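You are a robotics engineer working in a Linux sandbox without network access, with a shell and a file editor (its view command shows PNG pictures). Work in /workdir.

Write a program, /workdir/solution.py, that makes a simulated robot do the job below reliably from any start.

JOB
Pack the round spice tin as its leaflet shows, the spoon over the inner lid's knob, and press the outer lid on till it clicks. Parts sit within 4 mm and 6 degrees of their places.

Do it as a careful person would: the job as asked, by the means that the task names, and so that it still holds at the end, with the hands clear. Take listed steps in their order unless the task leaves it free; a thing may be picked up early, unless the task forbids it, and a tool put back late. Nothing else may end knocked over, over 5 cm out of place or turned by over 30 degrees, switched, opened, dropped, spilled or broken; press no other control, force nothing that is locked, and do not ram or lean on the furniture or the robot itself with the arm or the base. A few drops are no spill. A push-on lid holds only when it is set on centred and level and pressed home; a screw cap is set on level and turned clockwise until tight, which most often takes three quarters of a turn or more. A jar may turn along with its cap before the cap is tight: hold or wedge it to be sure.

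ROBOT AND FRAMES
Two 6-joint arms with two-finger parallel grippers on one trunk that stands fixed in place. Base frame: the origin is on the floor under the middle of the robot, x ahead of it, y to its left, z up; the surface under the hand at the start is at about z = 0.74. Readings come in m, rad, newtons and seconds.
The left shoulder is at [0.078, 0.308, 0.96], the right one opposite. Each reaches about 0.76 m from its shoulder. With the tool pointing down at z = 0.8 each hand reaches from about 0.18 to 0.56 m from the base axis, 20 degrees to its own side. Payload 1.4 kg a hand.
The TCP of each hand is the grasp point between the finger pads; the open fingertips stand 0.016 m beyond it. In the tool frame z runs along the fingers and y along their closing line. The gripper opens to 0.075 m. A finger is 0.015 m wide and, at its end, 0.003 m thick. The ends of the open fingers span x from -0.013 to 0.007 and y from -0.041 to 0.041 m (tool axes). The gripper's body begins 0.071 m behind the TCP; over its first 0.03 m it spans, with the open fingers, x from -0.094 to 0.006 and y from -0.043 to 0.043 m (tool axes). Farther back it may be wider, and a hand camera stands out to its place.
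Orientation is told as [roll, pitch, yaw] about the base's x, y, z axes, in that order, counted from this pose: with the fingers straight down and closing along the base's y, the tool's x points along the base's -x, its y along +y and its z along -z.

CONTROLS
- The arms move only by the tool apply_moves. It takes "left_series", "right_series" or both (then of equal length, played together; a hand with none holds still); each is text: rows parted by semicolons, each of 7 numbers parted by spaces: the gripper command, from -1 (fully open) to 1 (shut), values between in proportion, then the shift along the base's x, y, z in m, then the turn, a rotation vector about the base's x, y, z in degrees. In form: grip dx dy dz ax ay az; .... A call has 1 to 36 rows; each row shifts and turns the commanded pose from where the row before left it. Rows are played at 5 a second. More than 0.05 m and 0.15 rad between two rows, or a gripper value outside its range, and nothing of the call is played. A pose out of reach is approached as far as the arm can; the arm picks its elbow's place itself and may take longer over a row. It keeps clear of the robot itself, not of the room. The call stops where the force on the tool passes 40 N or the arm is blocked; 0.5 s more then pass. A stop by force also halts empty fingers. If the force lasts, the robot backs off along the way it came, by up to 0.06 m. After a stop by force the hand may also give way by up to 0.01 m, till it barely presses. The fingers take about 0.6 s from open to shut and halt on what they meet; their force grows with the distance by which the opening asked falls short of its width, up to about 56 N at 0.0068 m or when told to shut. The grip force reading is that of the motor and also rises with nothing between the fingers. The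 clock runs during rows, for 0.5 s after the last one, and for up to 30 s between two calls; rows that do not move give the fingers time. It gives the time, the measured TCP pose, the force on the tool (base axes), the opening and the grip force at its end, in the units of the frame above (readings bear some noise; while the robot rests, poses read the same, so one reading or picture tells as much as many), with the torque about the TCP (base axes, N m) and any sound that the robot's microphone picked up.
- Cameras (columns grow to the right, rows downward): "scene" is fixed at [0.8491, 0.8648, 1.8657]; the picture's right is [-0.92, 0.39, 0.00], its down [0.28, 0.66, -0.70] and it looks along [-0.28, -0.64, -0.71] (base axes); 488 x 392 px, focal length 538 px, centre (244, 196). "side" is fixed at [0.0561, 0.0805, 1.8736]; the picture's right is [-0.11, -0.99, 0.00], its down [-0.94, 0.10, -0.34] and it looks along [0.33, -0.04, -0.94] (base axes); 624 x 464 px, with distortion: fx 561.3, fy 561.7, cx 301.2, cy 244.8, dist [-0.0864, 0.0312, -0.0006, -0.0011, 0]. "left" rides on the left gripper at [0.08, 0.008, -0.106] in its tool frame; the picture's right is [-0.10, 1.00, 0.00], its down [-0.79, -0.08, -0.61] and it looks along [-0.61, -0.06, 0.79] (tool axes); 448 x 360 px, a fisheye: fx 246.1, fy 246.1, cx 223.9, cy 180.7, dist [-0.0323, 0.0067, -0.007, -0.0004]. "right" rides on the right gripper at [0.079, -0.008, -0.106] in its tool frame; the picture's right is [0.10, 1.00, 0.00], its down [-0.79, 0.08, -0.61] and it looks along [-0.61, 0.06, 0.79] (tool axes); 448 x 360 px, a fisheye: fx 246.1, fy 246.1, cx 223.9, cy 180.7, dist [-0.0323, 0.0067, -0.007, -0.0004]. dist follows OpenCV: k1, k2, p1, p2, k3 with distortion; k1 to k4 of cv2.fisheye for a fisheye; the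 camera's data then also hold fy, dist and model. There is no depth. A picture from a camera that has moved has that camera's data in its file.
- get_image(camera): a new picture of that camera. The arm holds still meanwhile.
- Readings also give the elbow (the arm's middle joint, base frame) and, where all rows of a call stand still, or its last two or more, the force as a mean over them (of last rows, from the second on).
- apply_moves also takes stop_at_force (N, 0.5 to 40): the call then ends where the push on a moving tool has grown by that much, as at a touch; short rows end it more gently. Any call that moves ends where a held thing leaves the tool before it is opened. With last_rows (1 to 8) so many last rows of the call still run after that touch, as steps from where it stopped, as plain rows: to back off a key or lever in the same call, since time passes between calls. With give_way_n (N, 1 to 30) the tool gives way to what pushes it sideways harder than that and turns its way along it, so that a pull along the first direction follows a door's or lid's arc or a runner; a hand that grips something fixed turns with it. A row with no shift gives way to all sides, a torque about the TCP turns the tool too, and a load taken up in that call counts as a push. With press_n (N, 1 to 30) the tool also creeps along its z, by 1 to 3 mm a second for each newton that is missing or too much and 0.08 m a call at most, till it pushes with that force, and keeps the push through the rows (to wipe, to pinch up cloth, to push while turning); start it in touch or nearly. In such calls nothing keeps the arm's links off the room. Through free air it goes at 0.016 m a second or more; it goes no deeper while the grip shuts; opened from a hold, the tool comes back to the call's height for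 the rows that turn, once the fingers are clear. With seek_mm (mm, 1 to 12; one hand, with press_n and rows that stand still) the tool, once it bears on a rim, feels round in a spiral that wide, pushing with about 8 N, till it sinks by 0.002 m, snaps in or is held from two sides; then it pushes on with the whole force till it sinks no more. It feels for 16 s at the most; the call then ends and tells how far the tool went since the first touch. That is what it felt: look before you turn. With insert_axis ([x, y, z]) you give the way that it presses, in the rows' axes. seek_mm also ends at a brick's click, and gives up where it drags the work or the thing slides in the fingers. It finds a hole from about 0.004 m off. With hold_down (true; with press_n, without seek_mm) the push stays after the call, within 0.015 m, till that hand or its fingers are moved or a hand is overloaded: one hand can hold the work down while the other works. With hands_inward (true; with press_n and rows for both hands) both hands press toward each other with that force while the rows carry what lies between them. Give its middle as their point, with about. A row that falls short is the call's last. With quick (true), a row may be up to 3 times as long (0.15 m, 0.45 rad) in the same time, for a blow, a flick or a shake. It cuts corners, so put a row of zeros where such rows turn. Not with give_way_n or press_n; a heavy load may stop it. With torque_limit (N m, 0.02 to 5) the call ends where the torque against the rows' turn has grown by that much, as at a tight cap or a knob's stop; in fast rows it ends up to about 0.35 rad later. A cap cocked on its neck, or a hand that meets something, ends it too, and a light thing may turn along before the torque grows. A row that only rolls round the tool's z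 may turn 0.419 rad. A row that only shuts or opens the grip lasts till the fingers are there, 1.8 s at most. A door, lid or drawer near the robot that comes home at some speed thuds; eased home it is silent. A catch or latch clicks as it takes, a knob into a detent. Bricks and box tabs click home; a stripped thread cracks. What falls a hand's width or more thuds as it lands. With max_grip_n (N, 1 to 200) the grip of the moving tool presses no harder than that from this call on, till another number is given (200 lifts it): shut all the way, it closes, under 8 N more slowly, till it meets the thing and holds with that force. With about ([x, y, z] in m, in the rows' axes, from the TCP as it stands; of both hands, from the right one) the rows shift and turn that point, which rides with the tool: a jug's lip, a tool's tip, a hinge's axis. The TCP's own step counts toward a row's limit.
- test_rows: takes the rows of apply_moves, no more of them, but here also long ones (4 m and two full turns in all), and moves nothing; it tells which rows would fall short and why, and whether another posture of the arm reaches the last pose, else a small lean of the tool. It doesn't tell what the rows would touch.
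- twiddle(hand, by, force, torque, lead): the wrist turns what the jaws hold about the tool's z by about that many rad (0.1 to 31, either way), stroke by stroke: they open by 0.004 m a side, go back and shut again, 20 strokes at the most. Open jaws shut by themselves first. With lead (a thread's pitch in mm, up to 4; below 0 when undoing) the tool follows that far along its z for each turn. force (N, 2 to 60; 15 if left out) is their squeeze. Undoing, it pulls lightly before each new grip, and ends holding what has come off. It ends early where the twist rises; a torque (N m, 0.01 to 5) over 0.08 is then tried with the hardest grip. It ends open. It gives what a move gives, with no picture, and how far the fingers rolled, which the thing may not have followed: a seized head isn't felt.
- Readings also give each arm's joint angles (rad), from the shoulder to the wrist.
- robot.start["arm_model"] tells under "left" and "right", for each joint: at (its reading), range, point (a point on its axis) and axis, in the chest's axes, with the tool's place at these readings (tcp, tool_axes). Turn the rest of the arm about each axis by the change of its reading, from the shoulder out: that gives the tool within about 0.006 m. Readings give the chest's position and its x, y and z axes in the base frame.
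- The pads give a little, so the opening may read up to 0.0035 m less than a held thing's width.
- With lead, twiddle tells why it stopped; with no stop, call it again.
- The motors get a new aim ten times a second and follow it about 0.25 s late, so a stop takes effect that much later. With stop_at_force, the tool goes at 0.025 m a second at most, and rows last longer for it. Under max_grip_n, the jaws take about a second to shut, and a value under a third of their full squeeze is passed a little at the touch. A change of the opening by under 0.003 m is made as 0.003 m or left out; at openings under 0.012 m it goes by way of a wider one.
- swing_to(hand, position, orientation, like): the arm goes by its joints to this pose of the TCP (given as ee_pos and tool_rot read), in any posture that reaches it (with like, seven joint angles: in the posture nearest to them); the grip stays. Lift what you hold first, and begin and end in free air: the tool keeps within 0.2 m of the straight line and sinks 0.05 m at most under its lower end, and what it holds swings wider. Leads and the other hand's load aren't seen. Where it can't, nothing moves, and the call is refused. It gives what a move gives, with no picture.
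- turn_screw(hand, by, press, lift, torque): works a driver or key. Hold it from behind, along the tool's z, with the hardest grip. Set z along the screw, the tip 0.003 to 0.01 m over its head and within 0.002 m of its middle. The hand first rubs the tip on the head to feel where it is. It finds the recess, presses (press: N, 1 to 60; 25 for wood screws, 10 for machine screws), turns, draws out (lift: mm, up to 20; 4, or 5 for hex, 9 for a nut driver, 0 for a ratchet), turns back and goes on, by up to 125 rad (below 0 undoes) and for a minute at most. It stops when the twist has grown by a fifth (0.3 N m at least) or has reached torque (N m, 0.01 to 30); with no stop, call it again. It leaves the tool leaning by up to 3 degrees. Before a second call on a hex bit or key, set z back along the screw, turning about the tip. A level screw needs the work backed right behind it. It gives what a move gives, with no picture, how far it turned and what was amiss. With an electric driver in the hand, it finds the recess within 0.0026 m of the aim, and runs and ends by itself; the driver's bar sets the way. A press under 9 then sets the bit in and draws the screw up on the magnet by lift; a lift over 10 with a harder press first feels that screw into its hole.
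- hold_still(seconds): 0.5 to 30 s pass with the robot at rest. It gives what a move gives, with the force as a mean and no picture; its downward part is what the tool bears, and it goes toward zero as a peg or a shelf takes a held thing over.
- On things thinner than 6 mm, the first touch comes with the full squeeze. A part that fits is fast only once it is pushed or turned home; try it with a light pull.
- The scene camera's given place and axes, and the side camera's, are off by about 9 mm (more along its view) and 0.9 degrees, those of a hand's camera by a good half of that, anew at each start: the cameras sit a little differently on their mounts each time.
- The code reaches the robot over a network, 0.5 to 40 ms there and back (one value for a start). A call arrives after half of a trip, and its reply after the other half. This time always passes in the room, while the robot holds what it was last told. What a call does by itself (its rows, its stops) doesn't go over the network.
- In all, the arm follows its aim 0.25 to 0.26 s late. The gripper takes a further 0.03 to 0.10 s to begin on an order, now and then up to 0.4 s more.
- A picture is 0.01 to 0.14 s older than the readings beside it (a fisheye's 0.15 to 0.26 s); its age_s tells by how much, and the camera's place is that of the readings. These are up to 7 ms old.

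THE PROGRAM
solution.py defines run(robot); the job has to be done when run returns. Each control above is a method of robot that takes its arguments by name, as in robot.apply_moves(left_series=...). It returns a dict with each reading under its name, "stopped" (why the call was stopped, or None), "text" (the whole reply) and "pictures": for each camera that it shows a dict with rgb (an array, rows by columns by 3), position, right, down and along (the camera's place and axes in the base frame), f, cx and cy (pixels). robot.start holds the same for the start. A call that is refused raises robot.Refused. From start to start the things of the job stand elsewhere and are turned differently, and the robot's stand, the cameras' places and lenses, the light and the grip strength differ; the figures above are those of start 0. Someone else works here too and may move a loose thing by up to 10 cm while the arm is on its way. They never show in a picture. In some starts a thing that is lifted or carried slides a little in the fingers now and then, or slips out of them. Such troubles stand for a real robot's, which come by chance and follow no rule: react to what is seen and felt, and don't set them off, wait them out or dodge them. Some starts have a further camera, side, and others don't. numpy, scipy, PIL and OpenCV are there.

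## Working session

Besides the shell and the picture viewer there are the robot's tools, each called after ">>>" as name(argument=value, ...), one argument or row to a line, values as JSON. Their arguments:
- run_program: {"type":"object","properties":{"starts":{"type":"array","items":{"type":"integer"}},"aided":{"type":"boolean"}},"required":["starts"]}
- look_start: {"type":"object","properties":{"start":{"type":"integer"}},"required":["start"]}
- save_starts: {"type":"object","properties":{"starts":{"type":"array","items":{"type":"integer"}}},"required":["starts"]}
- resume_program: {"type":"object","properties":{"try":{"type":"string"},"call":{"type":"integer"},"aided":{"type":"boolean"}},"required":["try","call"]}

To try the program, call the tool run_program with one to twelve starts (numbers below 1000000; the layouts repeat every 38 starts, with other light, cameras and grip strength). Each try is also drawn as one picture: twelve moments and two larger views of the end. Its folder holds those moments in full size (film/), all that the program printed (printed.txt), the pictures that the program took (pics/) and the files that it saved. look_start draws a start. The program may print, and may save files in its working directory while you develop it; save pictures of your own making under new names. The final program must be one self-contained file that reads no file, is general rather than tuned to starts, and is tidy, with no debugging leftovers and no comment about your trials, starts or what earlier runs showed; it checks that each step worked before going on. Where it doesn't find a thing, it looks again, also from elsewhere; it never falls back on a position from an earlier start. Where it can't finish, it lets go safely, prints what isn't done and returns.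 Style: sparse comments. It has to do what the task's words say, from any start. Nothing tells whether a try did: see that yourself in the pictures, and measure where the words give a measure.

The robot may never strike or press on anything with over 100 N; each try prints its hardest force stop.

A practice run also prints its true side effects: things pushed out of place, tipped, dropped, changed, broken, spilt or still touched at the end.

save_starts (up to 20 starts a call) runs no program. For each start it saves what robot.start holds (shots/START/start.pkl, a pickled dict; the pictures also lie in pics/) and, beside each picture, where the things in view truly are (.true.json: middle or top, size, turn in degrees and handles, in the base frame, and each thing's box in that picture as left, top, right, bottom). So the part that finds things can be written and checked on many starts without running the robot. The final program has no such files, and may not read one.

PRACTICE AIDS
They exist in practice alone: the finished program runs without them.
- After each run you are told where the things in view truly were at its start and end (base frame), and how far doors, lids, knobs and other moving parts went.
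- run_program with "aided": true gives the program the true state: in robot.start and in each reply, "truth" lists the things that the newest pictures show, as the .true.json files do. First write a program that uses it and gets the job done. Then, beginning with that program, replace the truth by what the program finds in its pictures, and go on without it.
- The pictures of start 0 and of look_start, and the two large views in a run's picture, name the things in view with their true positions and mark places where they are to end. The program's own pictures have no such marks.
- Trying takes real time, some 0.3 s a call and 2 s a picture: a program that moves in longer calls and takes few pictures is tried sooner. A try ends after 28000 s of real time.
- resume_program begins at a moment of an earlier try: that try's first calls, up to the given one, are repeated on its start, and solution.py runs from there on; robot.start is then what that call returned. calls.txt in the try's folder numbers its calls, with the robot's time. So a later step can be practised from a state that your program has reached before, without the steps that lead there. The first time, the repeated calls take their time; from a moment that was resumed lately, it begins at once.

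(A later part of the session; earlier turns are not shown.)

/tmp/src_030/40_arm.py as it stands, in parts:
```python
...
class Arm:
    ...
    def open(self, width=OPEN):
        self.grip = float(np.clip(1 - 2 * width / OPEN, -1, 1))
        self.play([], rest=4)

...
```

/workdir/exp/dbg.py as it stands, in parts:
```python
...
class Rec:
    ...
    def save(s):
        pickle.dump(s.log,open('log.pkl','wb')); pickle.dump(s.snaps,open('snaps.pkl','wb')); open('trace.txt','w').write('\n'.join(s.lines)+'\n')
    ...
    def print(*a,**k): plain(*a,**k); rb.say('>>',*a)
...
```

View /workdir/runs/031_start134/film.png

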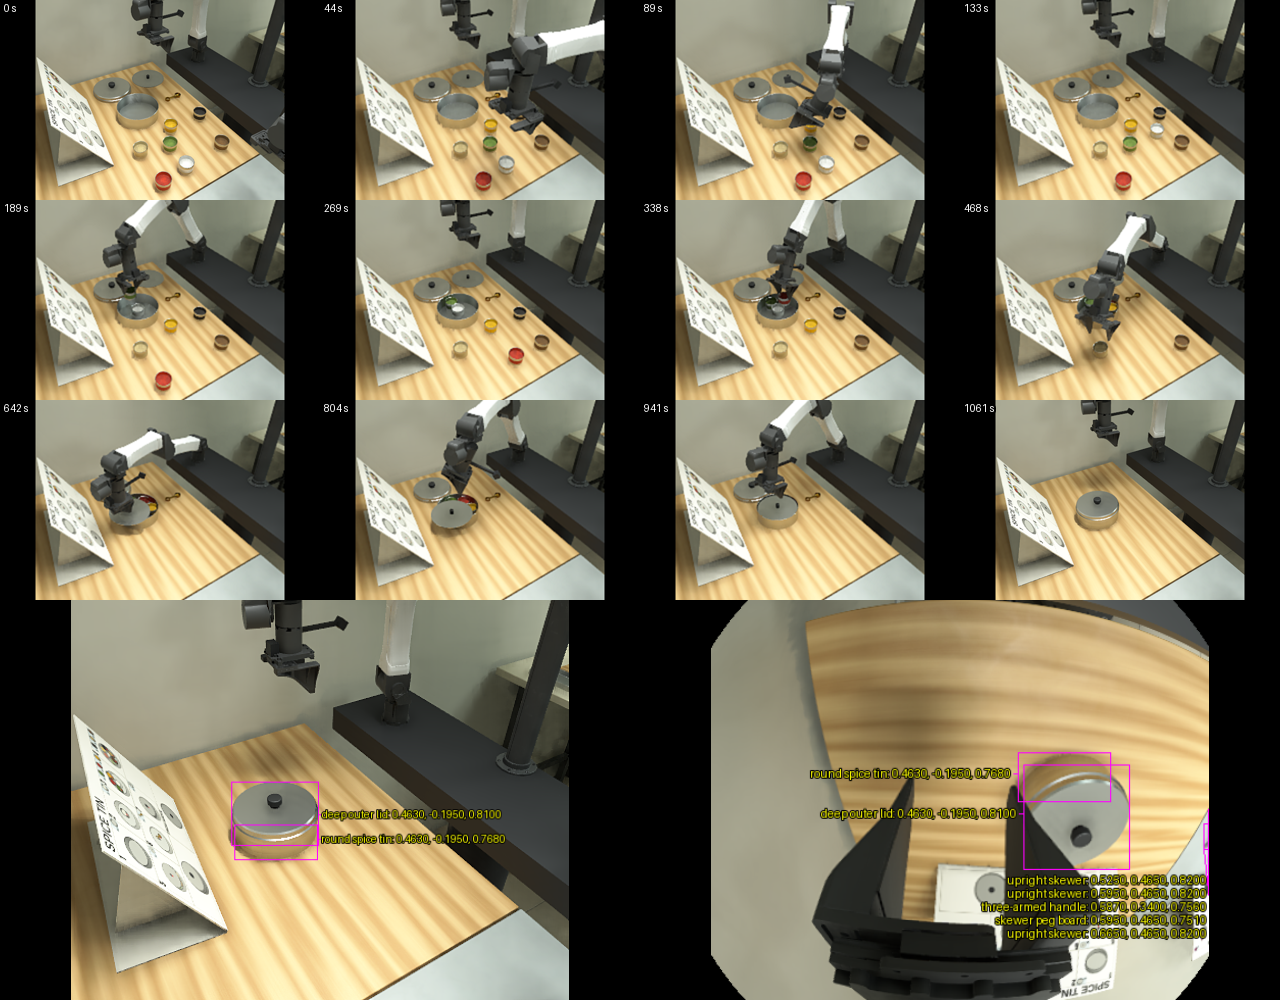

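View /workdir/view/a.png

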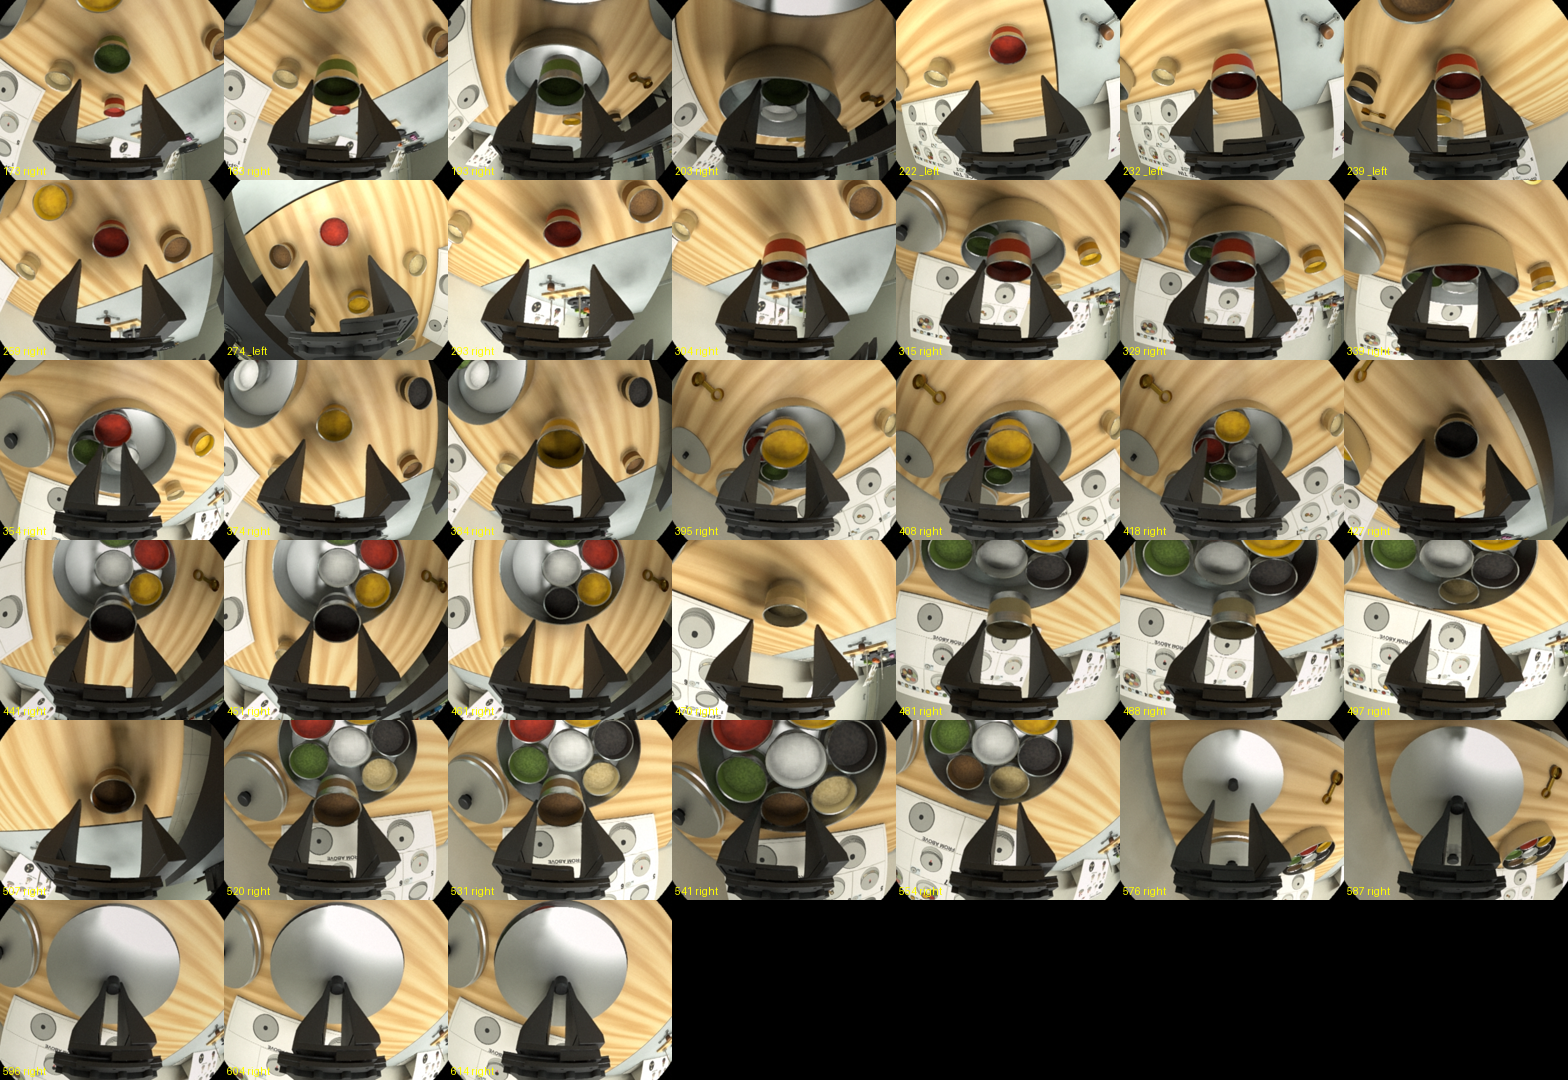

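```bash
cd /workdir; python3 - <<'E'
from PIL import Image,ImageDraw
import glob,os
r='runs/031_start134'
calls=[l.split() for l in open(r+'/calls.txt')]
ims=[c for c in calls if c[3]=='get_image']
fs=sorted((f for f in glob.glob(r+'/pics/*.png') if not os.path.basename(f).startswith('000')),key=lambda f:int(os.path.basename(f).split('_')[0]))
fs=fs[len(fs)-len(ims):]
T=[float(c[1]) for c in ims]
sel=[(t,f) for t,f in zip(T,fs) if 600<t<945]; print(len(sel))
sel=sel[:21]+sel[21::2]; sel=sel[:42]
im=Image.new('RGB',(7*224,6*180))
for i,(t,f) in enumerate(sel):
    p=Image.open(f).convert('RGB').resize((224,180)); ImageDraw.Draw(p).text((3,165),'%d %s'%(t,f[-9:-4]),fill='yellow'); im.paste(p,(224*(i%7),180*(i//7)))
im.save('view/a.png')
E
sed -n '330,385p' runs/031_start134/calls.txt | awk '{printf "%s %s %s; ",$1,$2,substr($4,1,3)}'
```

```text
44
330 596.4 app; 331 596.4 get; 332 598.0 app; 333 599.5 app; 334 601.0 app; 335 602.5 app; 336 602.5 get; 337 604.1 app; 338 604.1 get; 339 605.9 app; 340 607.4 app; 341 607.4 get; 342 609.7 app; 343 611.2 app; 344 612.7 app; 345 614.2 app; 346 614.2 get; 347 616.4 app; 348 617.9 app; 349 619.4 app; 350 620.9 app; 351 621.0 get; 352 623.8 app; 353 625.7 app; 354 627.6 app; 355 629.7 app; 356 631.8 app; 357 631.8 get; 358 633.4 app; 359 635.3 app; 360 637.4 app; 361 639.3 app; 362 639.3 get; 363 641.9 app; 364 644.0 app; 365 646.0 app; 366 647.9 app; 367 647.9 get; 368 650.5 app; 369 652.8 app; 370 654.9 app; 371 656.8 app; 372 658.7 app; 373 658.7 get; 374 661.9 app; 375 664.2 app; 376 666.5 app; 377 668.7 app; 378 668.7 get; 379 671.6 app; 380 673.7 app; 381 675.6 app; 382 677.6 app; 383 677.6 get; 384 680.9 app; 385 682.8 app; 
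```

View /workdir/view/a.png

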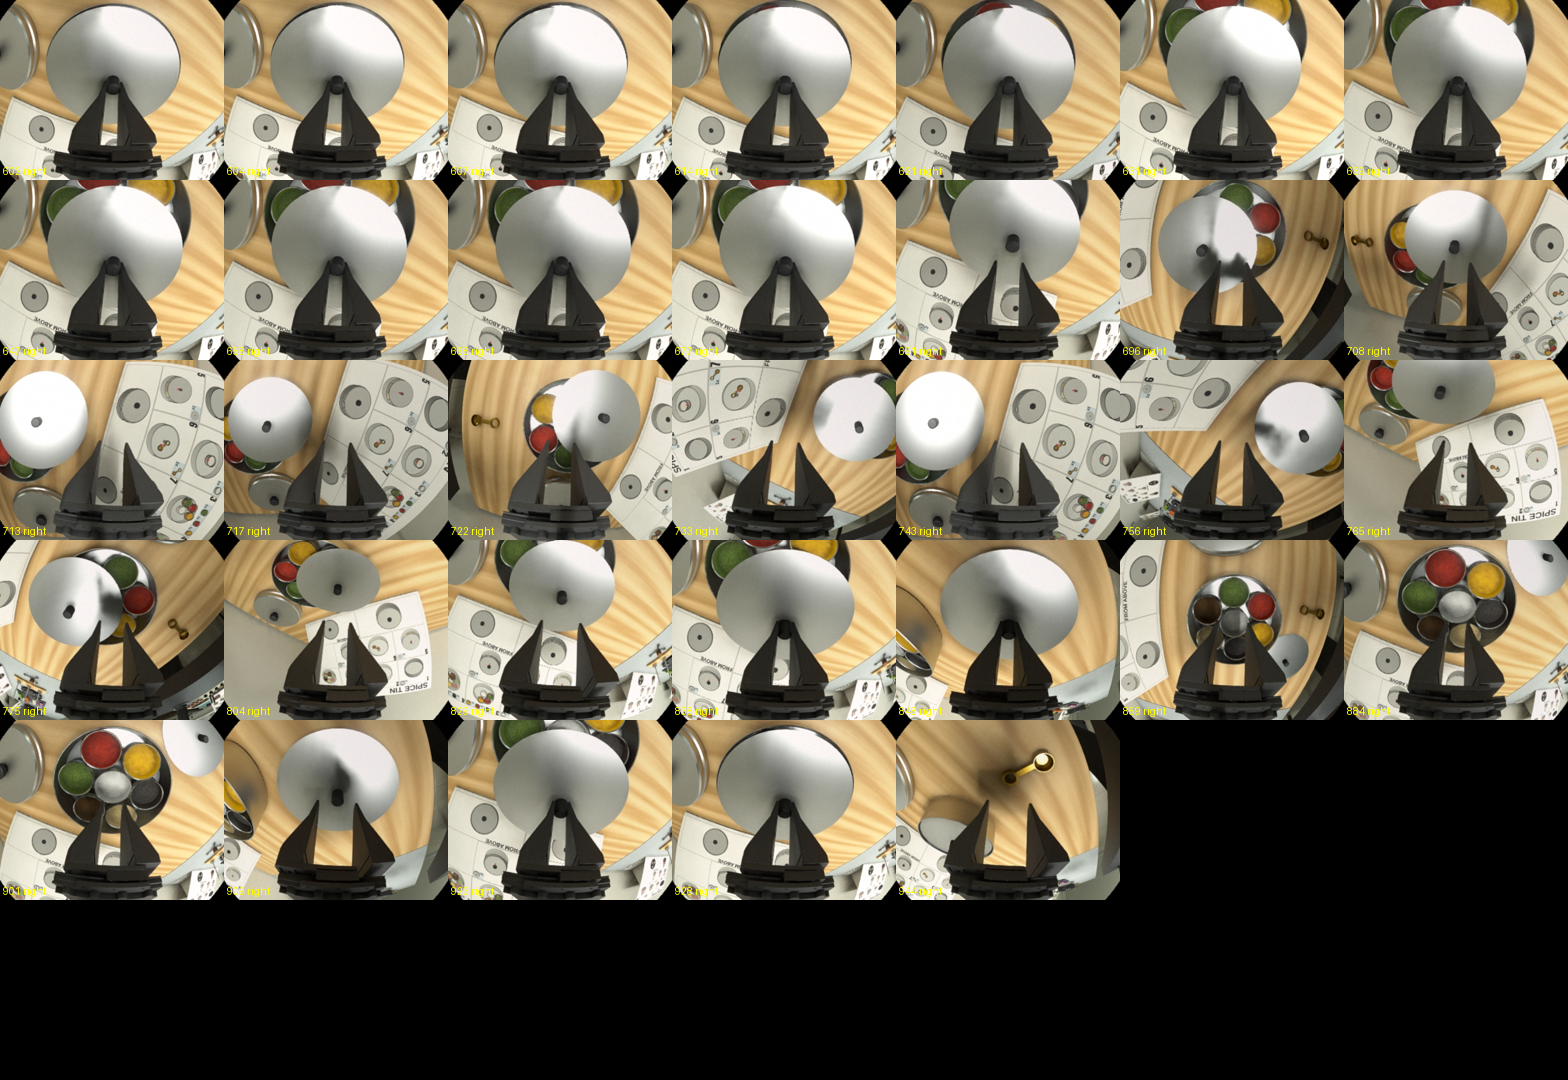

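```bash
cd /workdir; sed -n '25,125p' src/50_view.py; sed -n '20,115p' src/55_scene.py; cat exp/dbg.py | head -70; python3 tools/build.py exp/dbg.py
```

```text
        votes[np.linalg.norm(points - points[best[-1]], axis=1) < apart] = -1
    return best


class View:
    """One picture of a hand's camera, and the fit of the things' outlines to it."""

    def __init__(self, arm, picture, things):
        self.arm, self.picture, self.things, self.belief = arm, picture, things, arm.belief
        picture.cover_gripper(arm.mount, arm.width)
        self.match, self.share, self.camera = {}, {}, arm.pose @ arm.mount

    def parts(self, things):
        """The pieces of the things' outlines that are in sight."""
        parts, camera = [], self.camera
        for thing in things:
            if thing.known:
                pose, facing, shown = thing.pose, 0, 0
                others = [t for t in self.things if t is not thing and t.trusted]
                for outline in thing.outlines:
                    faces = outline.faces(pose.into(camera.p))
                    clear = faces & in_sight(self.picture, camera, pose.out(outline.points), others)
                    facing, shown = facing + faces.sum() * outline.tells, shown + clear.sum() * outline.tells
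                    if clear.sum() >= 6:
                        parts.append((thing, outline.only(clear)))
                self.share[thing] = shown / max(facing, 1)
        return parts

    def fit(self, parts, start=None, widest=12.0):
        i = self.belief.index(dict.fromkeys(self.arm.keys + [key for thing, _ in parts for key in thing.keys]))
        things = list(dict.fromkeys(thing for thing, _ in parts))

        def poses(x):
            values = self.belief.values(i, x)
            camera = (self.arm.pose_at(values) @ self.arm.mount).inv()
            seen = {thing: camera @ thing.pose_at(values) for thing in things}
            return [seen[thing] for thing, _ in parts]

        fit = Fit(self.picture, [outline for _, outline in parts], poses, self.belief.mean[i],
                  self.belief.covariance[np.ix_(i, i)], None if start is None else start[i], widest)
        fit.index, fit.state = i, self.belief.mean.copy()
        fit.state[i] = fit.x
        fit.matches, fit.weakest, order = {}, {}, np.argsort(-fit.found / (fit.seen + 4))
        for thing in things:
            best = [k for k in order if parts[k][0] is thing and parts[k][1].tells][:thing.shape.telling]
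            fit.matches[thing] = fit.found[best].sum() / max(fit.seen[best].sum(), 12)
            fit.weakest[thing] = min(fit.match[best], default=0.0)
        return fit

    def guesses(self, parts, key):
        """States to start a fit from, where the slot key is too uncertain for the fit to find its way."""
        i = self.belief.slots[key]
        root = np.linalg.cholesky(self.belief.covariance[np.ix_(i, i)])
        draws = np.random.default_rng(0).normal(0, 1.3, (3000, len(i))) @ root.T
        votes = np.zeros(len(draws))

        def seen(thing, change):
            values = self.belief.values(i, self.belief[key] + change)
            return (self.arm.pose_at(values) @ self.arm.mount).inv() @ thing.pose_at(values)

        for thing in dict.fromkeys(thing for thing, _ in parts if key in thing.keys + self.arm.keys):
            here, outlines = seen(thing, 0.0), [outline for t, outline in parts if t is thing]
            twists = draws @ np.array([twist_between(here, seen(thing, step)) for step in np.eye(len(i)) * 1e-4]) * 1e4
            R = Rotation.from_rotvec(twists[:, 3:]).as_matrix() @ here.R
            votes += edge_votes(self.picture, outlines, here.p + twists[:, :3], R, 2.0)
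        states = np.tile(self.belief.mean, (3, 1))
        states[:, i] += draws[np.argsort(-votes)[:3]]
        return states

    def learn(self, things, unsure=None, widest=12.0):
        """Fit what is in sight of these things, and take over what the outlines that match tell."""
        parts = self.parts(things)
        if not parts:
            return
        fits = [self.fit(parts, None, widest)]
        fits += [self.fit(parts, start, 6) for start in (self.guesses(parts, unsure) if unsure else [])]
        fit = max(fits, key=lambda f: f.found.sum() - 0.3 * f.strain)
        self.match.update(fit.matches)
        good = [part for part, match in zip(parts, fit.match) if match > 0.35 and self.confirms(part[0])]
        if good:
            fit = self.fit(good, fit.state, 2)
            self.belief.condition(fit.index, fit.x, fit.covariance)
            self.camera = self.arm.pose @ self.arm.mount

    def confirms(self, thing):
        return self.match.get(thing, 0.0) > 0.45

    def misses(self, thing):
        """The thing should show well and does not."""
        if thing not in self.match or self.confirms(thing):
            return False
        eye = self.camera.p - thing.pose.out(thing.shape.height * UP)
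        return self.share[thing] > 0.4 and norm(eye) < 0.42 and unit(eye)[2] > 0.3

    def refit(self, thing, spread):
        """Look for a thing that has shifted by about this spread."""
        kept = self.belief.mean.copy(), self.belief.covariance.copy(), self.match.get(thing, 0.0), self.camera
        thing.loosen(spread)
        self.learn([thing], thing.name)
        if self.match.get(thing, 0.0) < max(0.6, kept[2] + 0.15):
            self.belief.mean, self.belief.covariance, self.match[thing], self.camera = kept
            Thing(self.belief, name, shape) for name, shape in (
                ("tin", TIN), ("inner lid", INNER_LID), ("outer lid", OUTER_LID), ("spoon", SPOON),
                ("leaflet", LEAFLET), ("trial", TIN)))
        self.things, self.cups = [self.tin, self.inner, self.outer, self.spoon], []
        self.spices, self.last_places, self.numbers, self.leaflet_votes = {}, {}, itertools.count(1), 0.0
        # The corners of the rectangle that is known to be table. It grows to take in every part seen on it.
        self.table = np.array([[0.30, -0.45], [0.56, 0.17]])
        self.pictures = {hand: Picture(robot.start["pictures"][hand]) for hand in SIDE}

    def named(self, name):
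        return self.spices.get(name) or next((thing for thing in self.things if thing.name == name), None)

    def get(self, name):
        """The thing of this name, if it is known where it is."""
        thing = self.named(name)
        return thing if thing and thing.known and (thing.carrier or not thing.doubted) else None

    def picture(self, arm):
        self.pictures[arm.hand] = Picture(self.robot.get_image(camera=arm.hand)["pictures"][arm.hand])
        return self.pictures[arm.hand]

    def look(self, arm, search=False):
        picture = self.picture(arm)
        view = View(arm, picture, self.things)
        unsure = [arm.hand] * bool(self.belief.spread(arm.hand)[3:5].max() > 0.03)
        unsure += [thing.name for thing in (self.tin, self.spoon) if thing.known and not thing.turn_known]
        view.learn([thing for thing in self.things if not thing.astray], *unsure[:1])
        for thing in self.things:
            if thing.astray:
                continue
            if thing is arm.load and view.match.get(thing, 1) < 0.55:
                view.refit(thing, slack(0.004, 0.004, 0.1, 0.15))
            elif view.misses(thing):
                view.refit(thing, slack(0.005, yaw=self.turn_spread(thing, 0.01)))
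            if view.confirms(thing) or view.misses(thing):
                thing.doubted = view.misses(thing)
                thing.sightings = 0 if thing.doubted else thing.sightings + (view.match[thing] > 0.6)
        if search or any(thing.known and thing.doubted and not thing.carrier for thing in self.things):
            self.find_discs(view)
            self.find_cups(view)
            self.find_spoon(view)
        for cup in self.cups:
            eye = cup.pose.into(view.camera.p) - CUP_HEIGHT * UP
            plain = unit(eye)[2] > 0.55 and norm(eye) > 0.17 and not cup.carrier and not cup.fallen
            if plain and view.confirms(cup) and view.share[cup] > 0.8:
                cup.colours.append((view.spice_colour(cup.pose), view.match[cup] / norm(eye) ** 2))
        self.name_cups()
        for name in filter(self.get, NAMES):
            thing = self.get(name)
            self.last_places[name] = thing.xy
            if thing.sightings > 1 and not thing.carrier and not thing.fallen and view.confirms(thing):
                self.take_in(thing)
        picture.fields = {}
        return view

    def take_in(self, thing):
        corners = np.vstack([self.table, thing.hull[:, :2]])
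        self.table = np.array([corners.min(0), corners.max(0)])

    def grasped(self, arm, thing, grip):
        pose, across = thing.pose, arm.pose.R[:, 1]
        if thing.shape is not SPOON:
            ahead = unit(np.cross(across, pose.R[:, 2]))
            pose = Pose(pose.p, np.stack([ahead, across, np.cross(ahead, across)], 1))
        shift = across * arm.pose.into(pose.out(grip.point))[1]
        thing.put(pose.moved(-shift), [0.0015, 0.001, 0.0015, 0.02, 0.03, 0.15 * (thing.shape is SPOON) + 1e-5],
                  arm, thing.fallen)
        arm.load, arm.held_width = thing, arm.width

    def released(self, arm, z, carrier):
        thing, pose, arm.load = arm.load, arm.load.pose, None
        spread = slack(0.0015 + 0.015 * tilt(pose.R), 0.0004, 0.003, 0.1 * (thing.shape is SPOON))
        thing.put(Pose(at(pose.p, z), rz(bearing(pose.R[:, 0]))), spread, carrier)
        thing.sightings = 0 if carrier else thing.sightings

    def lose(self, thing):
        """It is no longer known where the thing is, and what is packed nearby has to be seen again."""
        place = thing.xy
        for name in filter(lambda name: self.named(name) is thing, NAMES):
            self.last_places[name] = place
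            self.spices.pop(name, None)
        thing.rest, thing.carrier, thing.tumbled = None, None, True
        if thing in self.cups:
            self.forget(thing)
        for other in self.things:
            if other.carrier is self.tin and norm(other.xy - place) < 0.15:
                other.sightings = 0
                other.loosen(slack(0.002, yaw=self.turn_spread(other, 0.002)))

    def in_tin(self, xy):
        return self.tin.known and norm(xy - self.tin.xy) < TIN.radius

    def turn_spread(self, thing, shift):
        """How far a thing may have turned that has shifted so far; nil if it is round and looks the same."""
        if thing.shape is SPOON:
            return 0.15
import pickle, time, sys, traceback, resource
TRUE_NAME={'tin':'round spice tin','inner lid':'flat inner lid','outer lid':'deep outer lid','spoon':'brass spice spoon',**{n:n+' cup' for n in SPICES}}
def f1(v): return '['+' '.join('%5.1f'%x for x in v)+']'
class Rec:
    def __init__(s,robot):
        s.r=robot; s.log=[('start',{},s.slim(robot.start))]; s.last=robot.start; s.start=robot.start; s.Refused=robot.Refused; s.truth={}; s.fresh=set(); s.note(robot.start); s.snaps=[]; s.lines=[]; s.job=None; s.name='tin'; s.tin0=s.true('tin')[0][:2] if s.true('tin') else 0
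    def slim(s,out): return {**{k:v for k,v in out.items() if k!='arm_model'},'pictures':{c:{k:v for k,v in p.items() if k!='rgb'} for c,p in out.get('pictures',{}).items()}}
    def note(s,out):
        for t in out.get('truth',[]): s.truth[t['name']]=t
        if 'truth' in out: s.fresh={t['name'] for t in out['truth']}
    def say(s,*a): s.lines.append('%3d '%(len(s.log)-1)+' '.join(map(str,a)))
    def __getattr__(s,n):
        def f(**k):
            out=getattr(s.r,n)(**k); s.log.append((n,k,s.slim(out))); s.note(out)
            if 'left_ee_pos' in out:
                s.last=out; ex=[l for l in out['text'].split('\n') if l and not l.startswith(('left','right','chest','time','picture','truth','head pan','stops so'))]
                if ex and n!='get_image' or out.get('stopped'): s.say('!!',out.get('stopped'),ex)
            return out
        return f
    def true(s,n):
        tr=s.truth.get(TRUE_NAME.get(n))
        if tr:
            yaw=np.radians(tr['yaw']); return at(np.array(tr['centre'][:2])-.0285*(n=='spoon')*along(yaw),tr['foot_top_z'][0]),yaw,tr['tilt']
    def save(s):
        pickle.dump(s.log,open('log.pkl','wb')); pickle.dump(s.snaps,open('snaps.pkl','wb')); open('trace.txt','w').write('\n'.join(s.lines)+'\n')
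def state(S):
    B=S.belief; nm={c:n for n,c in S.spices.items()}; sh={TIN:'tin',**{s:n for n,s in CUPS.items()},INNER_LID:'inner',OUTER_LID:'outer',SPOON:'spoon',LEAFLET:'leaflet'}
    return dict(mean=B.mean.copy(),cov=B.covariance.astype(np.float64),slots=dict(B.slots),
      arms={h:dict(q=a.q,lag=a.lag,width=a.width,mount=(a.mount.p,a.mount.R),reading=(a.reading.p,a.reading.R),load=a.load and a.load.name) for h,a in S.arms.items()},
      things=[dict(key=t.name,name=nm.get(t,t.name),shape=sh[t.shape],rest=(t.rest.p,t.rest.R) if t.known else None,carrier=t.carrier and t.carrier.keys[0],doubted=t.doubted,fallen=t.fallen,sightings=t.sightings,colours=list(t.colours)) for t in S.things+[S.leaflet]])
_look=Scene.look
def look(S,arm,*a,**k):
    rb=S.robot; st=state(S); t0=time.process_time(); v=_look(S,arm,*a,**k); fr=sys._getframe(1); tags=[]
    while fr and len(tags)<3: tags.append(fr.f_code.co_name); fr=fr.f_back
    tag='<'.join(t for t in tags if t not in('run','pack','watch','<genexpr>'))[:22]
    nm={c:n for n,c in S.spices.items()}; st.update(call=len(rb.log)-1,hand=arm.hand,tag=tag,target=rb.name,truth=dict(rb.truth),fresh=set(rb.fresh),after={nm.get(t,t.name):(t.pose.p,t.pose.R,v.match.get(t)) for t in S.things if t.known},cam=(v.camera.p,v.camera.R)); rb.snaps.append(st)
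    t=S.spices.get(rb.name) or next((x for x in S.things if x.name==rb.name),None); txt=''
    if t and t.known and S.tin.known:
        rel=t.pose.p-S.tin.pose.p; txt='%-5s est%s m%.2f/%.2f'%(rb.name[:5],f1(rel*1000),v.match.get(t,-1),v.match.get(S.tin,-1)); tr,tt=rb.true(rb.name),rb.true('tin')
        if t.carrier is arm: txt+=' tilt%.1f'%np.degrees(np.arccos(min(1,t.pose.R[2,2])))
        if tr and tt: txt+=' err%s%s t%d'%(f1((rel-tr[0]+tt[0])*1000),'' if TRUE_NAME[rb.name] in rb.fresh else '(old)',tr[2])+(' yaw%.1f'%np.degrees(wrap(bearing(t.pose.R[:,0])-tr[1])) if t.shape is SPOON else '')
    rb.say(arm.hand[0],'%-22s'%tag,txt,'F%s w%.1f %.1fs'%(f1(arm.force),arm.width*1000,time.process_time()-t0),' '.join('?%s:%.2f'%(nm.get(x,x.name)[:5],v.match[x]) for x in S.things if v.misses(x)))
    return v
Scene.look=look
_pack=Packing.pack
def pack(J,name,*a,**k): J.scene.robot.name=name; return _pack(J,name,*a,**k)
Packing.pack=pack
_plan=plan_carry
def plan_carry(S,t,goal):
    c=_plan(S,t,goal); S.robot.say('PLAN',S.robot.name,c.arm.hand,'cost %.1f pitch %.0f turned %.0f yaw %.0f x %.3f'%(c.cost,np.degrees(c.pitch),np.degrees(c.turned),np.degrees(c.yaw),c.grip.point[0]),'spot',c.spot); return c
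_move=Arm.move
def move(a,*P,**k):
    _move(a,*P,**k); m=a.miss(P[-1])@rz(bearing(a.pose.p-shoulder(a.hand))); a.robot.say('  mv',sys._getframe(1).f_code.co_name[:8],'miss',f1(-m*1000),'z %.0f'%(((a.load.pose.p if a.load else a.pose.out(FINGERTIP))[2]-TABLE)*1000),'Fz %.1f'%a.force[2])
Arm.move=move
_push=Arm.push
def push(a,p,F):
    p0=a.pose.p; _push(a,p,F); a.robot.say('  push',f1(F),'F',f1(a.force),'moved',f1((a.pose.p-p0)*1000))
Arm.push=push
_nudge=Packing.nudge
def nudge(J,name,goal):
    rb=J.scene.robot; keep=rb.name; rb.name=name; cup=J.scene.get(name); rb.say('NUDGE',rb.name,f1((goal().p-cup.pose.p)*1000))
    try: _nudge(J,name,goal)
    finally: rb.name=keep
Packing.nudge=nudge
_ff=Scene.find_fallen
def find_fallen(S,views,name,xy,reach):
    e,pose=_ff(S,views,name,xy,reach); rb=S.robot; tr=rb.truth.get(TRUE_NAME[name]); txt=''
    if tr and rb.true('tin'): txt='err%s true tilt %d'%(f1((pose.out(.021*UP if name in SPICES else np.zeros(3))-S.tin.pose.p+rb.true('tin')[0]-(tr['centre'] if name in SPICES else rb.true(name)[0]))*1000),tr['tilt'])
    print('  fallen',name,len(rb.log),'n%d %.2f tilt %.0f dir %.0f'%(len(views),e,np.degrees(tilt(pose.R)),np.degrees(bearing(pose.R[:,2]))),txt); return e,pose
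Scene.find_fallen=find_fallen
```

>>> run_program(
  starts=[134,118,116,110],
  aided=true,
)

```text
start 134: the program ran to its end; ended at 638 s after 371 calls; force stops 0; side effects: none; picture: runs/032_start134/film.png
truly, at the start (base frame, m): round spice tin middle [0.462, -0.197, 0.768], turned -87.0 degrees; salt cup middle [0.451, 0.144, 0.761], turned 144.0 degrees; turmeric cup middle [0.39, -0.046, 0.761], turned -93.0 degrees; chilli cup middle [0.556, 0.16, 0.761], turned -8.0 degrees; fenugreek cup middle [0.447, 0.036, 0.761], turned 14.0 degrees; cumin cup middle [0.273, 0.132, 0.761], turned 151.0 degrees; coriander cup middle [0.556, 0.002, 0.761], turned 10.0 degrees; pepper cup middle [0.239, -0.045, 0.761], turned 94.0 degrees; flat inner lid middle [0.279, -0.432, 0.751], turned -94.0 degrees; brass spice spoon middle [0.259, -0.221, 0.747], turned 177.0 degrees; deep outer lid middle [0.489, -0.42, 0.765], turned -88.0 degrees; upright skewer middle [0.525, 0.465, 0.82], turned -90.0 degrees; three-armed handle middle [0.587, 0.34, 0.756], turned -90.0 degrees; upright skewer middle [0.595, 0.465, 0.82], turned -90.0 degrees; skewer peg board middle [0.595, 0.465, 0.751], turned -90.0 degrees; upright skewer middle [0.665, 0.465, 0.82], turned -90.0 degrees
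truly, at the end (base frame, m): round spice tin middle [0.462, -0.197, 0.768], turned -87.0 degrees; salt cup middle [0.462, -0.196, 0.765], turned 81.0 degrees; turmeric cup middle [0.409, -0.171, 0.765], turned 160.0 degrees; chilli cup middle [0.413, -0.228, 0.765], turned -79.0 degrees; fenugreek cup middle [0.465, -0.255, 0.765], turned 69.0 degrees; cumin cup middle [0.514, -0.223, 0.765], turned 47.0 degrees; coriander cup middle [0.511, -0.165, 0.765], turned -4.0 degrees; pepper cup middle [0.46, -0.14, 0.765], turned 151.0 degrees; flat inner lid middle [0.462, -0.197, 0.797], turned -77.0 degrees; brass spice spoon middle [0.485, -0.182, 0.796], turned 33.0 degrees; deep outer lid middle [0.462, -0.197, 0.81], turned -67.0 degrees; upright skewer middle [0.525, 0.465, 0.82], turned -90.0 degrees; upright skewer middle [0.595, 0.465, 0.82], turned -90.0 degrees; three-armed handle middle [0.587, 0.34, 0.756], turned -90.0 degrees; skewer peg board middle [0.595, 0.465, 0.751], turned -90.0 degrees; upright skewer middle [0.665, 0.465, 0.82], turned -90.0 degrees
ERR inn 0.0 out 0.0 spo 1.0 sal 1.0 fen 0.1 chi 0.7 tur 1.4 pep 1.4 cor 0.6 cum 0.5 spoonyaw 0.0 z 46 49 45
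tin moved 0 nudges 1 calls 372 pics 113 t 638 cpu 61 MB 279

start 118: the program ran to its end; ended at 1002 s after 561 calls; force stops 0; side effects: none; picture: runs/032_start118/film.png
truly, at the start (base frame, m): round spice tin middle [0.382, -0.066, 0.768], turned -101.0 degrees; salt cup middle [0.553, -0.139, 0.761], turned 27.0 degrees; turmeric cup middle [0.312, 0.177, 0.761], turned 58.0 degrees; chilli cup middle [0.21, 0.073, 0.761], turned -23.0 degrees; fenugreek cup middle [0.512, 0.089, 0.761], turned 0.0 degrees; cumin cup middle [0.468, 0.277, 0.761], turned 63.0 degrees; coriander cup middle [0.565, 0.179, 0.761], turned 134.0 degrees; pepper cup middle [0.417, 0.138, 0.761], turned 178.0 degrees; flat inner lid middle [0.301, -0.351, 0.751], turned -100.0 degrees; brass spice spoon middle [0.196, -0.063, 0.747], turned 126.0 degrees; deep outer lid middle [0.556, -0.334, 0.765], turned -74.0 degrees
truly, at the end (base frame, m): round spice tin middle [0.388, -0.07, 0.768], turned -104.0 degrees; salt cup middle [0.387, -0.07, 0.765], turned 33.0 degrees; turmeric cup middle [0.329, -0.06, 0.765], turned -24.0 degrees; chilli cup middle [0.352, -0.116, 0.765], turned -2.0 degrees; fenugreek cup middle [0.411, -0.121, 0.765], turned 1.0 degrees; cumin cup middle [0.446, -0.074, 0.765], turned -67.0 degrees; coriander cup middle [0.422, -0.022, 0.765], turned 75.0 degrees; pepper cup middle [0.365, -0.016, 0.765], turned -134.0 degrees; flat inner lid middle [0.387, -0.07, 0.797], turned -55.0 degrees; brass spice spoon middle [0.404, -0.048, 0.796], turned 54.0 degrees; deep outer lid middle [0.388, -0.07, 0.81], turned -35.0 degrees; upright skewer middle [0.525, 0.565, 0.82], turned -90.0 degrees; three-armed handle middle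 [0.587, 0.44, 0.756], turned -90.0 degrees; upright skewer middle [0.595, 0.565, 0.82], turned -90.0 degrees; skewer peg board middle [0.595, 0.565, 0.751], turned -90.0 degrees; upright skewer middle [0.665, 0.565, 0.82], turned -90.0 degrees
inner lid: it slipped from the fingers
spoon: it slipped from the fingers
ERR inn 1.0 out 0.0 spo 1.3 sal 1.0 fen 2.2 chi 1.5 tur 3.6 pep 0.8 cor 1.6 cum 2.7 spoonyaw 0.6 z 46 49 45
tin moved 7 nudges 12 calls 562 pics 154 t 1002 cpu 69 MB 305

start 116: the program ran to its end; ended at 809 s after 430 calls; force stops 0; side effects: none; picture: runs/032_start116/film.png
truly, at the start (base frame, m): round spice tin middle [0.449, -0.074, 0.768], turned -63.0 degrees; salt cup middle [0.272, 0.272, 0.761], turned -86.0 degrees; turmeric cup middle [0.253, 0.048, 0.761], turned -178.0 degrees; chilli cup middle [0.431, 0.188, 0.761], turned -123.0 degrees; fenugreek cup middle [0.265, -0.042, 0.761], turned 130.0 degrees; cumin cup middle [0.457, 0.29, 0.761], turned -13.0 degrees; coriander cup middle [0.524, 0.146, 0.761], turned -30.0 degrees; pepper cup middle [0.261, 0.146, 0.761], turned 145.0 degrees; flat inner lid middle [0.281, -0.323, 0.751], turned -85.0 degrees; brass spice spoon middle [0.221, -0.158, 0.747], turned -17.0 degrees; deep outer lid middle [0.496, -0.338, 0.765], turned 97.0 degrees
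truly, at the end (base frame, m): round spice tin middle [0.449, -0.073, 0.768], turned -63.0 degrees; salt cup middle [0.449, -0.075, 0.765], turned 151.0 degrees; turmeric cup middle [0.391, -0.064, 0.765], turned 98.0 degrees; fenugreek cup middle [0.468, -0.128, 0.765], turned 162.0 degrees; cumin cup middle [0.506, -0.084, 0.765], turned -118.0 degrees; coriander cup middle [0.486, -0.03, 0.765], turned -67.0 degrees; pepper cup middle [0.428, -0.019, 0.765], turned 176.0 degrees; flat inner lid middle [0.45, -0.074, 0.797], turned -9.0 degrees; brass spice spoon middle [0.467, -0.051, 0.796], turned 50.0 degrees; deep outer lid middle [0.449, -0.073, 0.81], turned 122.0 degrees; upright skewer middle [0.525, 0.565, 0.82], turned -90.0 degrees; three-armed handle middle [0.587, 0.44, 0.756], turned -90.0 degrees; upright skewer middle [0.595, 0.565, 0.82], turned -90.0 degrees; skewer peg board middle [0.595, 0.565, 0.751], turned -90.0 degrees
salt: it slipped from the fingers
cumin: it slipped from the fingers
ERR inn 1.4 out 0.0 spo 0.4 sal 2.0 fen 1.2 chi 1.2 tur 1.2 pep 1.1 cor 1.6 cum 1.1 spoonyaw -0.2 z 46 49 45
tin moved 1 nudges 1 calls 431 pics 131 t 808 cpu 65 MB 295

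start 110: the program ran to its end; ended at 775 s after 424 calls; force stops 0; side effects: none; picture: runs/032_start110/film.png
truly, at the start (base frame, m): round spice tin middle [0.459, -0.093, 0.768], turned -106.0 degrees; salt cup middle [0.252, 0.205, 0.761], turned -141.0 degrees; turmeric cup middle [0.28, -0.153, 0.761], turned -74.0 degrees; chilli cup middle [0.536, 0.183, 0.761], turned 16.0 degrees; fenugreek cup middle [0.42, 0.097, 0.761], turned 149.0 degrees; cumin cup middle [0.488, 0.275, 0.761], turned 0.0 degrees; coriander cup middle [0.247, -0.032, 0.761], turned 0.0 degrees; pepper cup middle [0.316, 0.087, 0.761], turned -128.0 degrees; flat inner lid middle [0.299, -0.343, 0.751], turned -75.0 degrees; brass spice spoon middle [0.201, 0.115, 0.747], turned 150.0 degrees; deep outer lid middle [0.6, -0.357, 0.765], turned 137.0 degrees; upright skewer middle [0.525, 0.565, 0.82], turned -90.0 degrees; three-armed handle middle [0.587, 0.44, 0.756], turned -90.0 degrees; upright skewer middle [0.595, 0.565, 0.82], turned -90.0 degrees; skewer peg board middle [0.595, 0.565, 0.751], turned -90.0 degrees; upright skewer middle [0.665, 0.565, 0.82], turned -90.0 degrees
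truly, at the end (base frame, m): round spice tin middle [0.459, -0.093, 0.768], turned -106.0 degrees; salt cup middle [0.459, -0.094, 0.765], turned 158.0 degrees; turmeric cup middle [0.402, -0.08, 0.765], turned -156.0 degrees; chilli cup middle [0.421, -0.136, 0.765], turned -14.0 degrees; fenugreek cup middle [0.476, -0.149, 0.765], turned -152.0 degrees; cumin cup middle [0.516, -0.106, 0.765], turned -109.0 degrees; coriander cup middle [0.497, -0.051, 0.765], turned -42.0 degrees; pepper cup middle [0.441, -0.038, 0.765], turned -90.0 degrees; flat inner lid middle [0.459, -0.094, 0.797], turned -7.0 degrees; brass spice spoon middle [0.477, -0.073, 0.796], turned 48.0 degrees; deep outer lid middle [0.459, -0.093, 0.81], turned 171.0 degrees; upright skewer middle [0.525, 0.565, 0.82], turned -90.0 degrees; three-armed handle middle [0.587, 0.44, 0.756], turned -90.0 degrees; upright skewer middle [0.595, 0.565, 0.82], turned -90.0 degrees; skewer peg board middle [0.595, 0.565, 0.751], turned -90.0 degrees
spoon: it is no longer where it was
ERR inn 1.0 out 0.0 spo 1.6 sal 1.0 fen 0.9 chi 1.1 tur 0.7 pep 0.5 cor 1.4 cum 0.7 spoonyaw 0.4 z 46 49 45
tin moved 0 nudges 4 calls 425 pics 129 t 775 cpu 73 MB 276
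```

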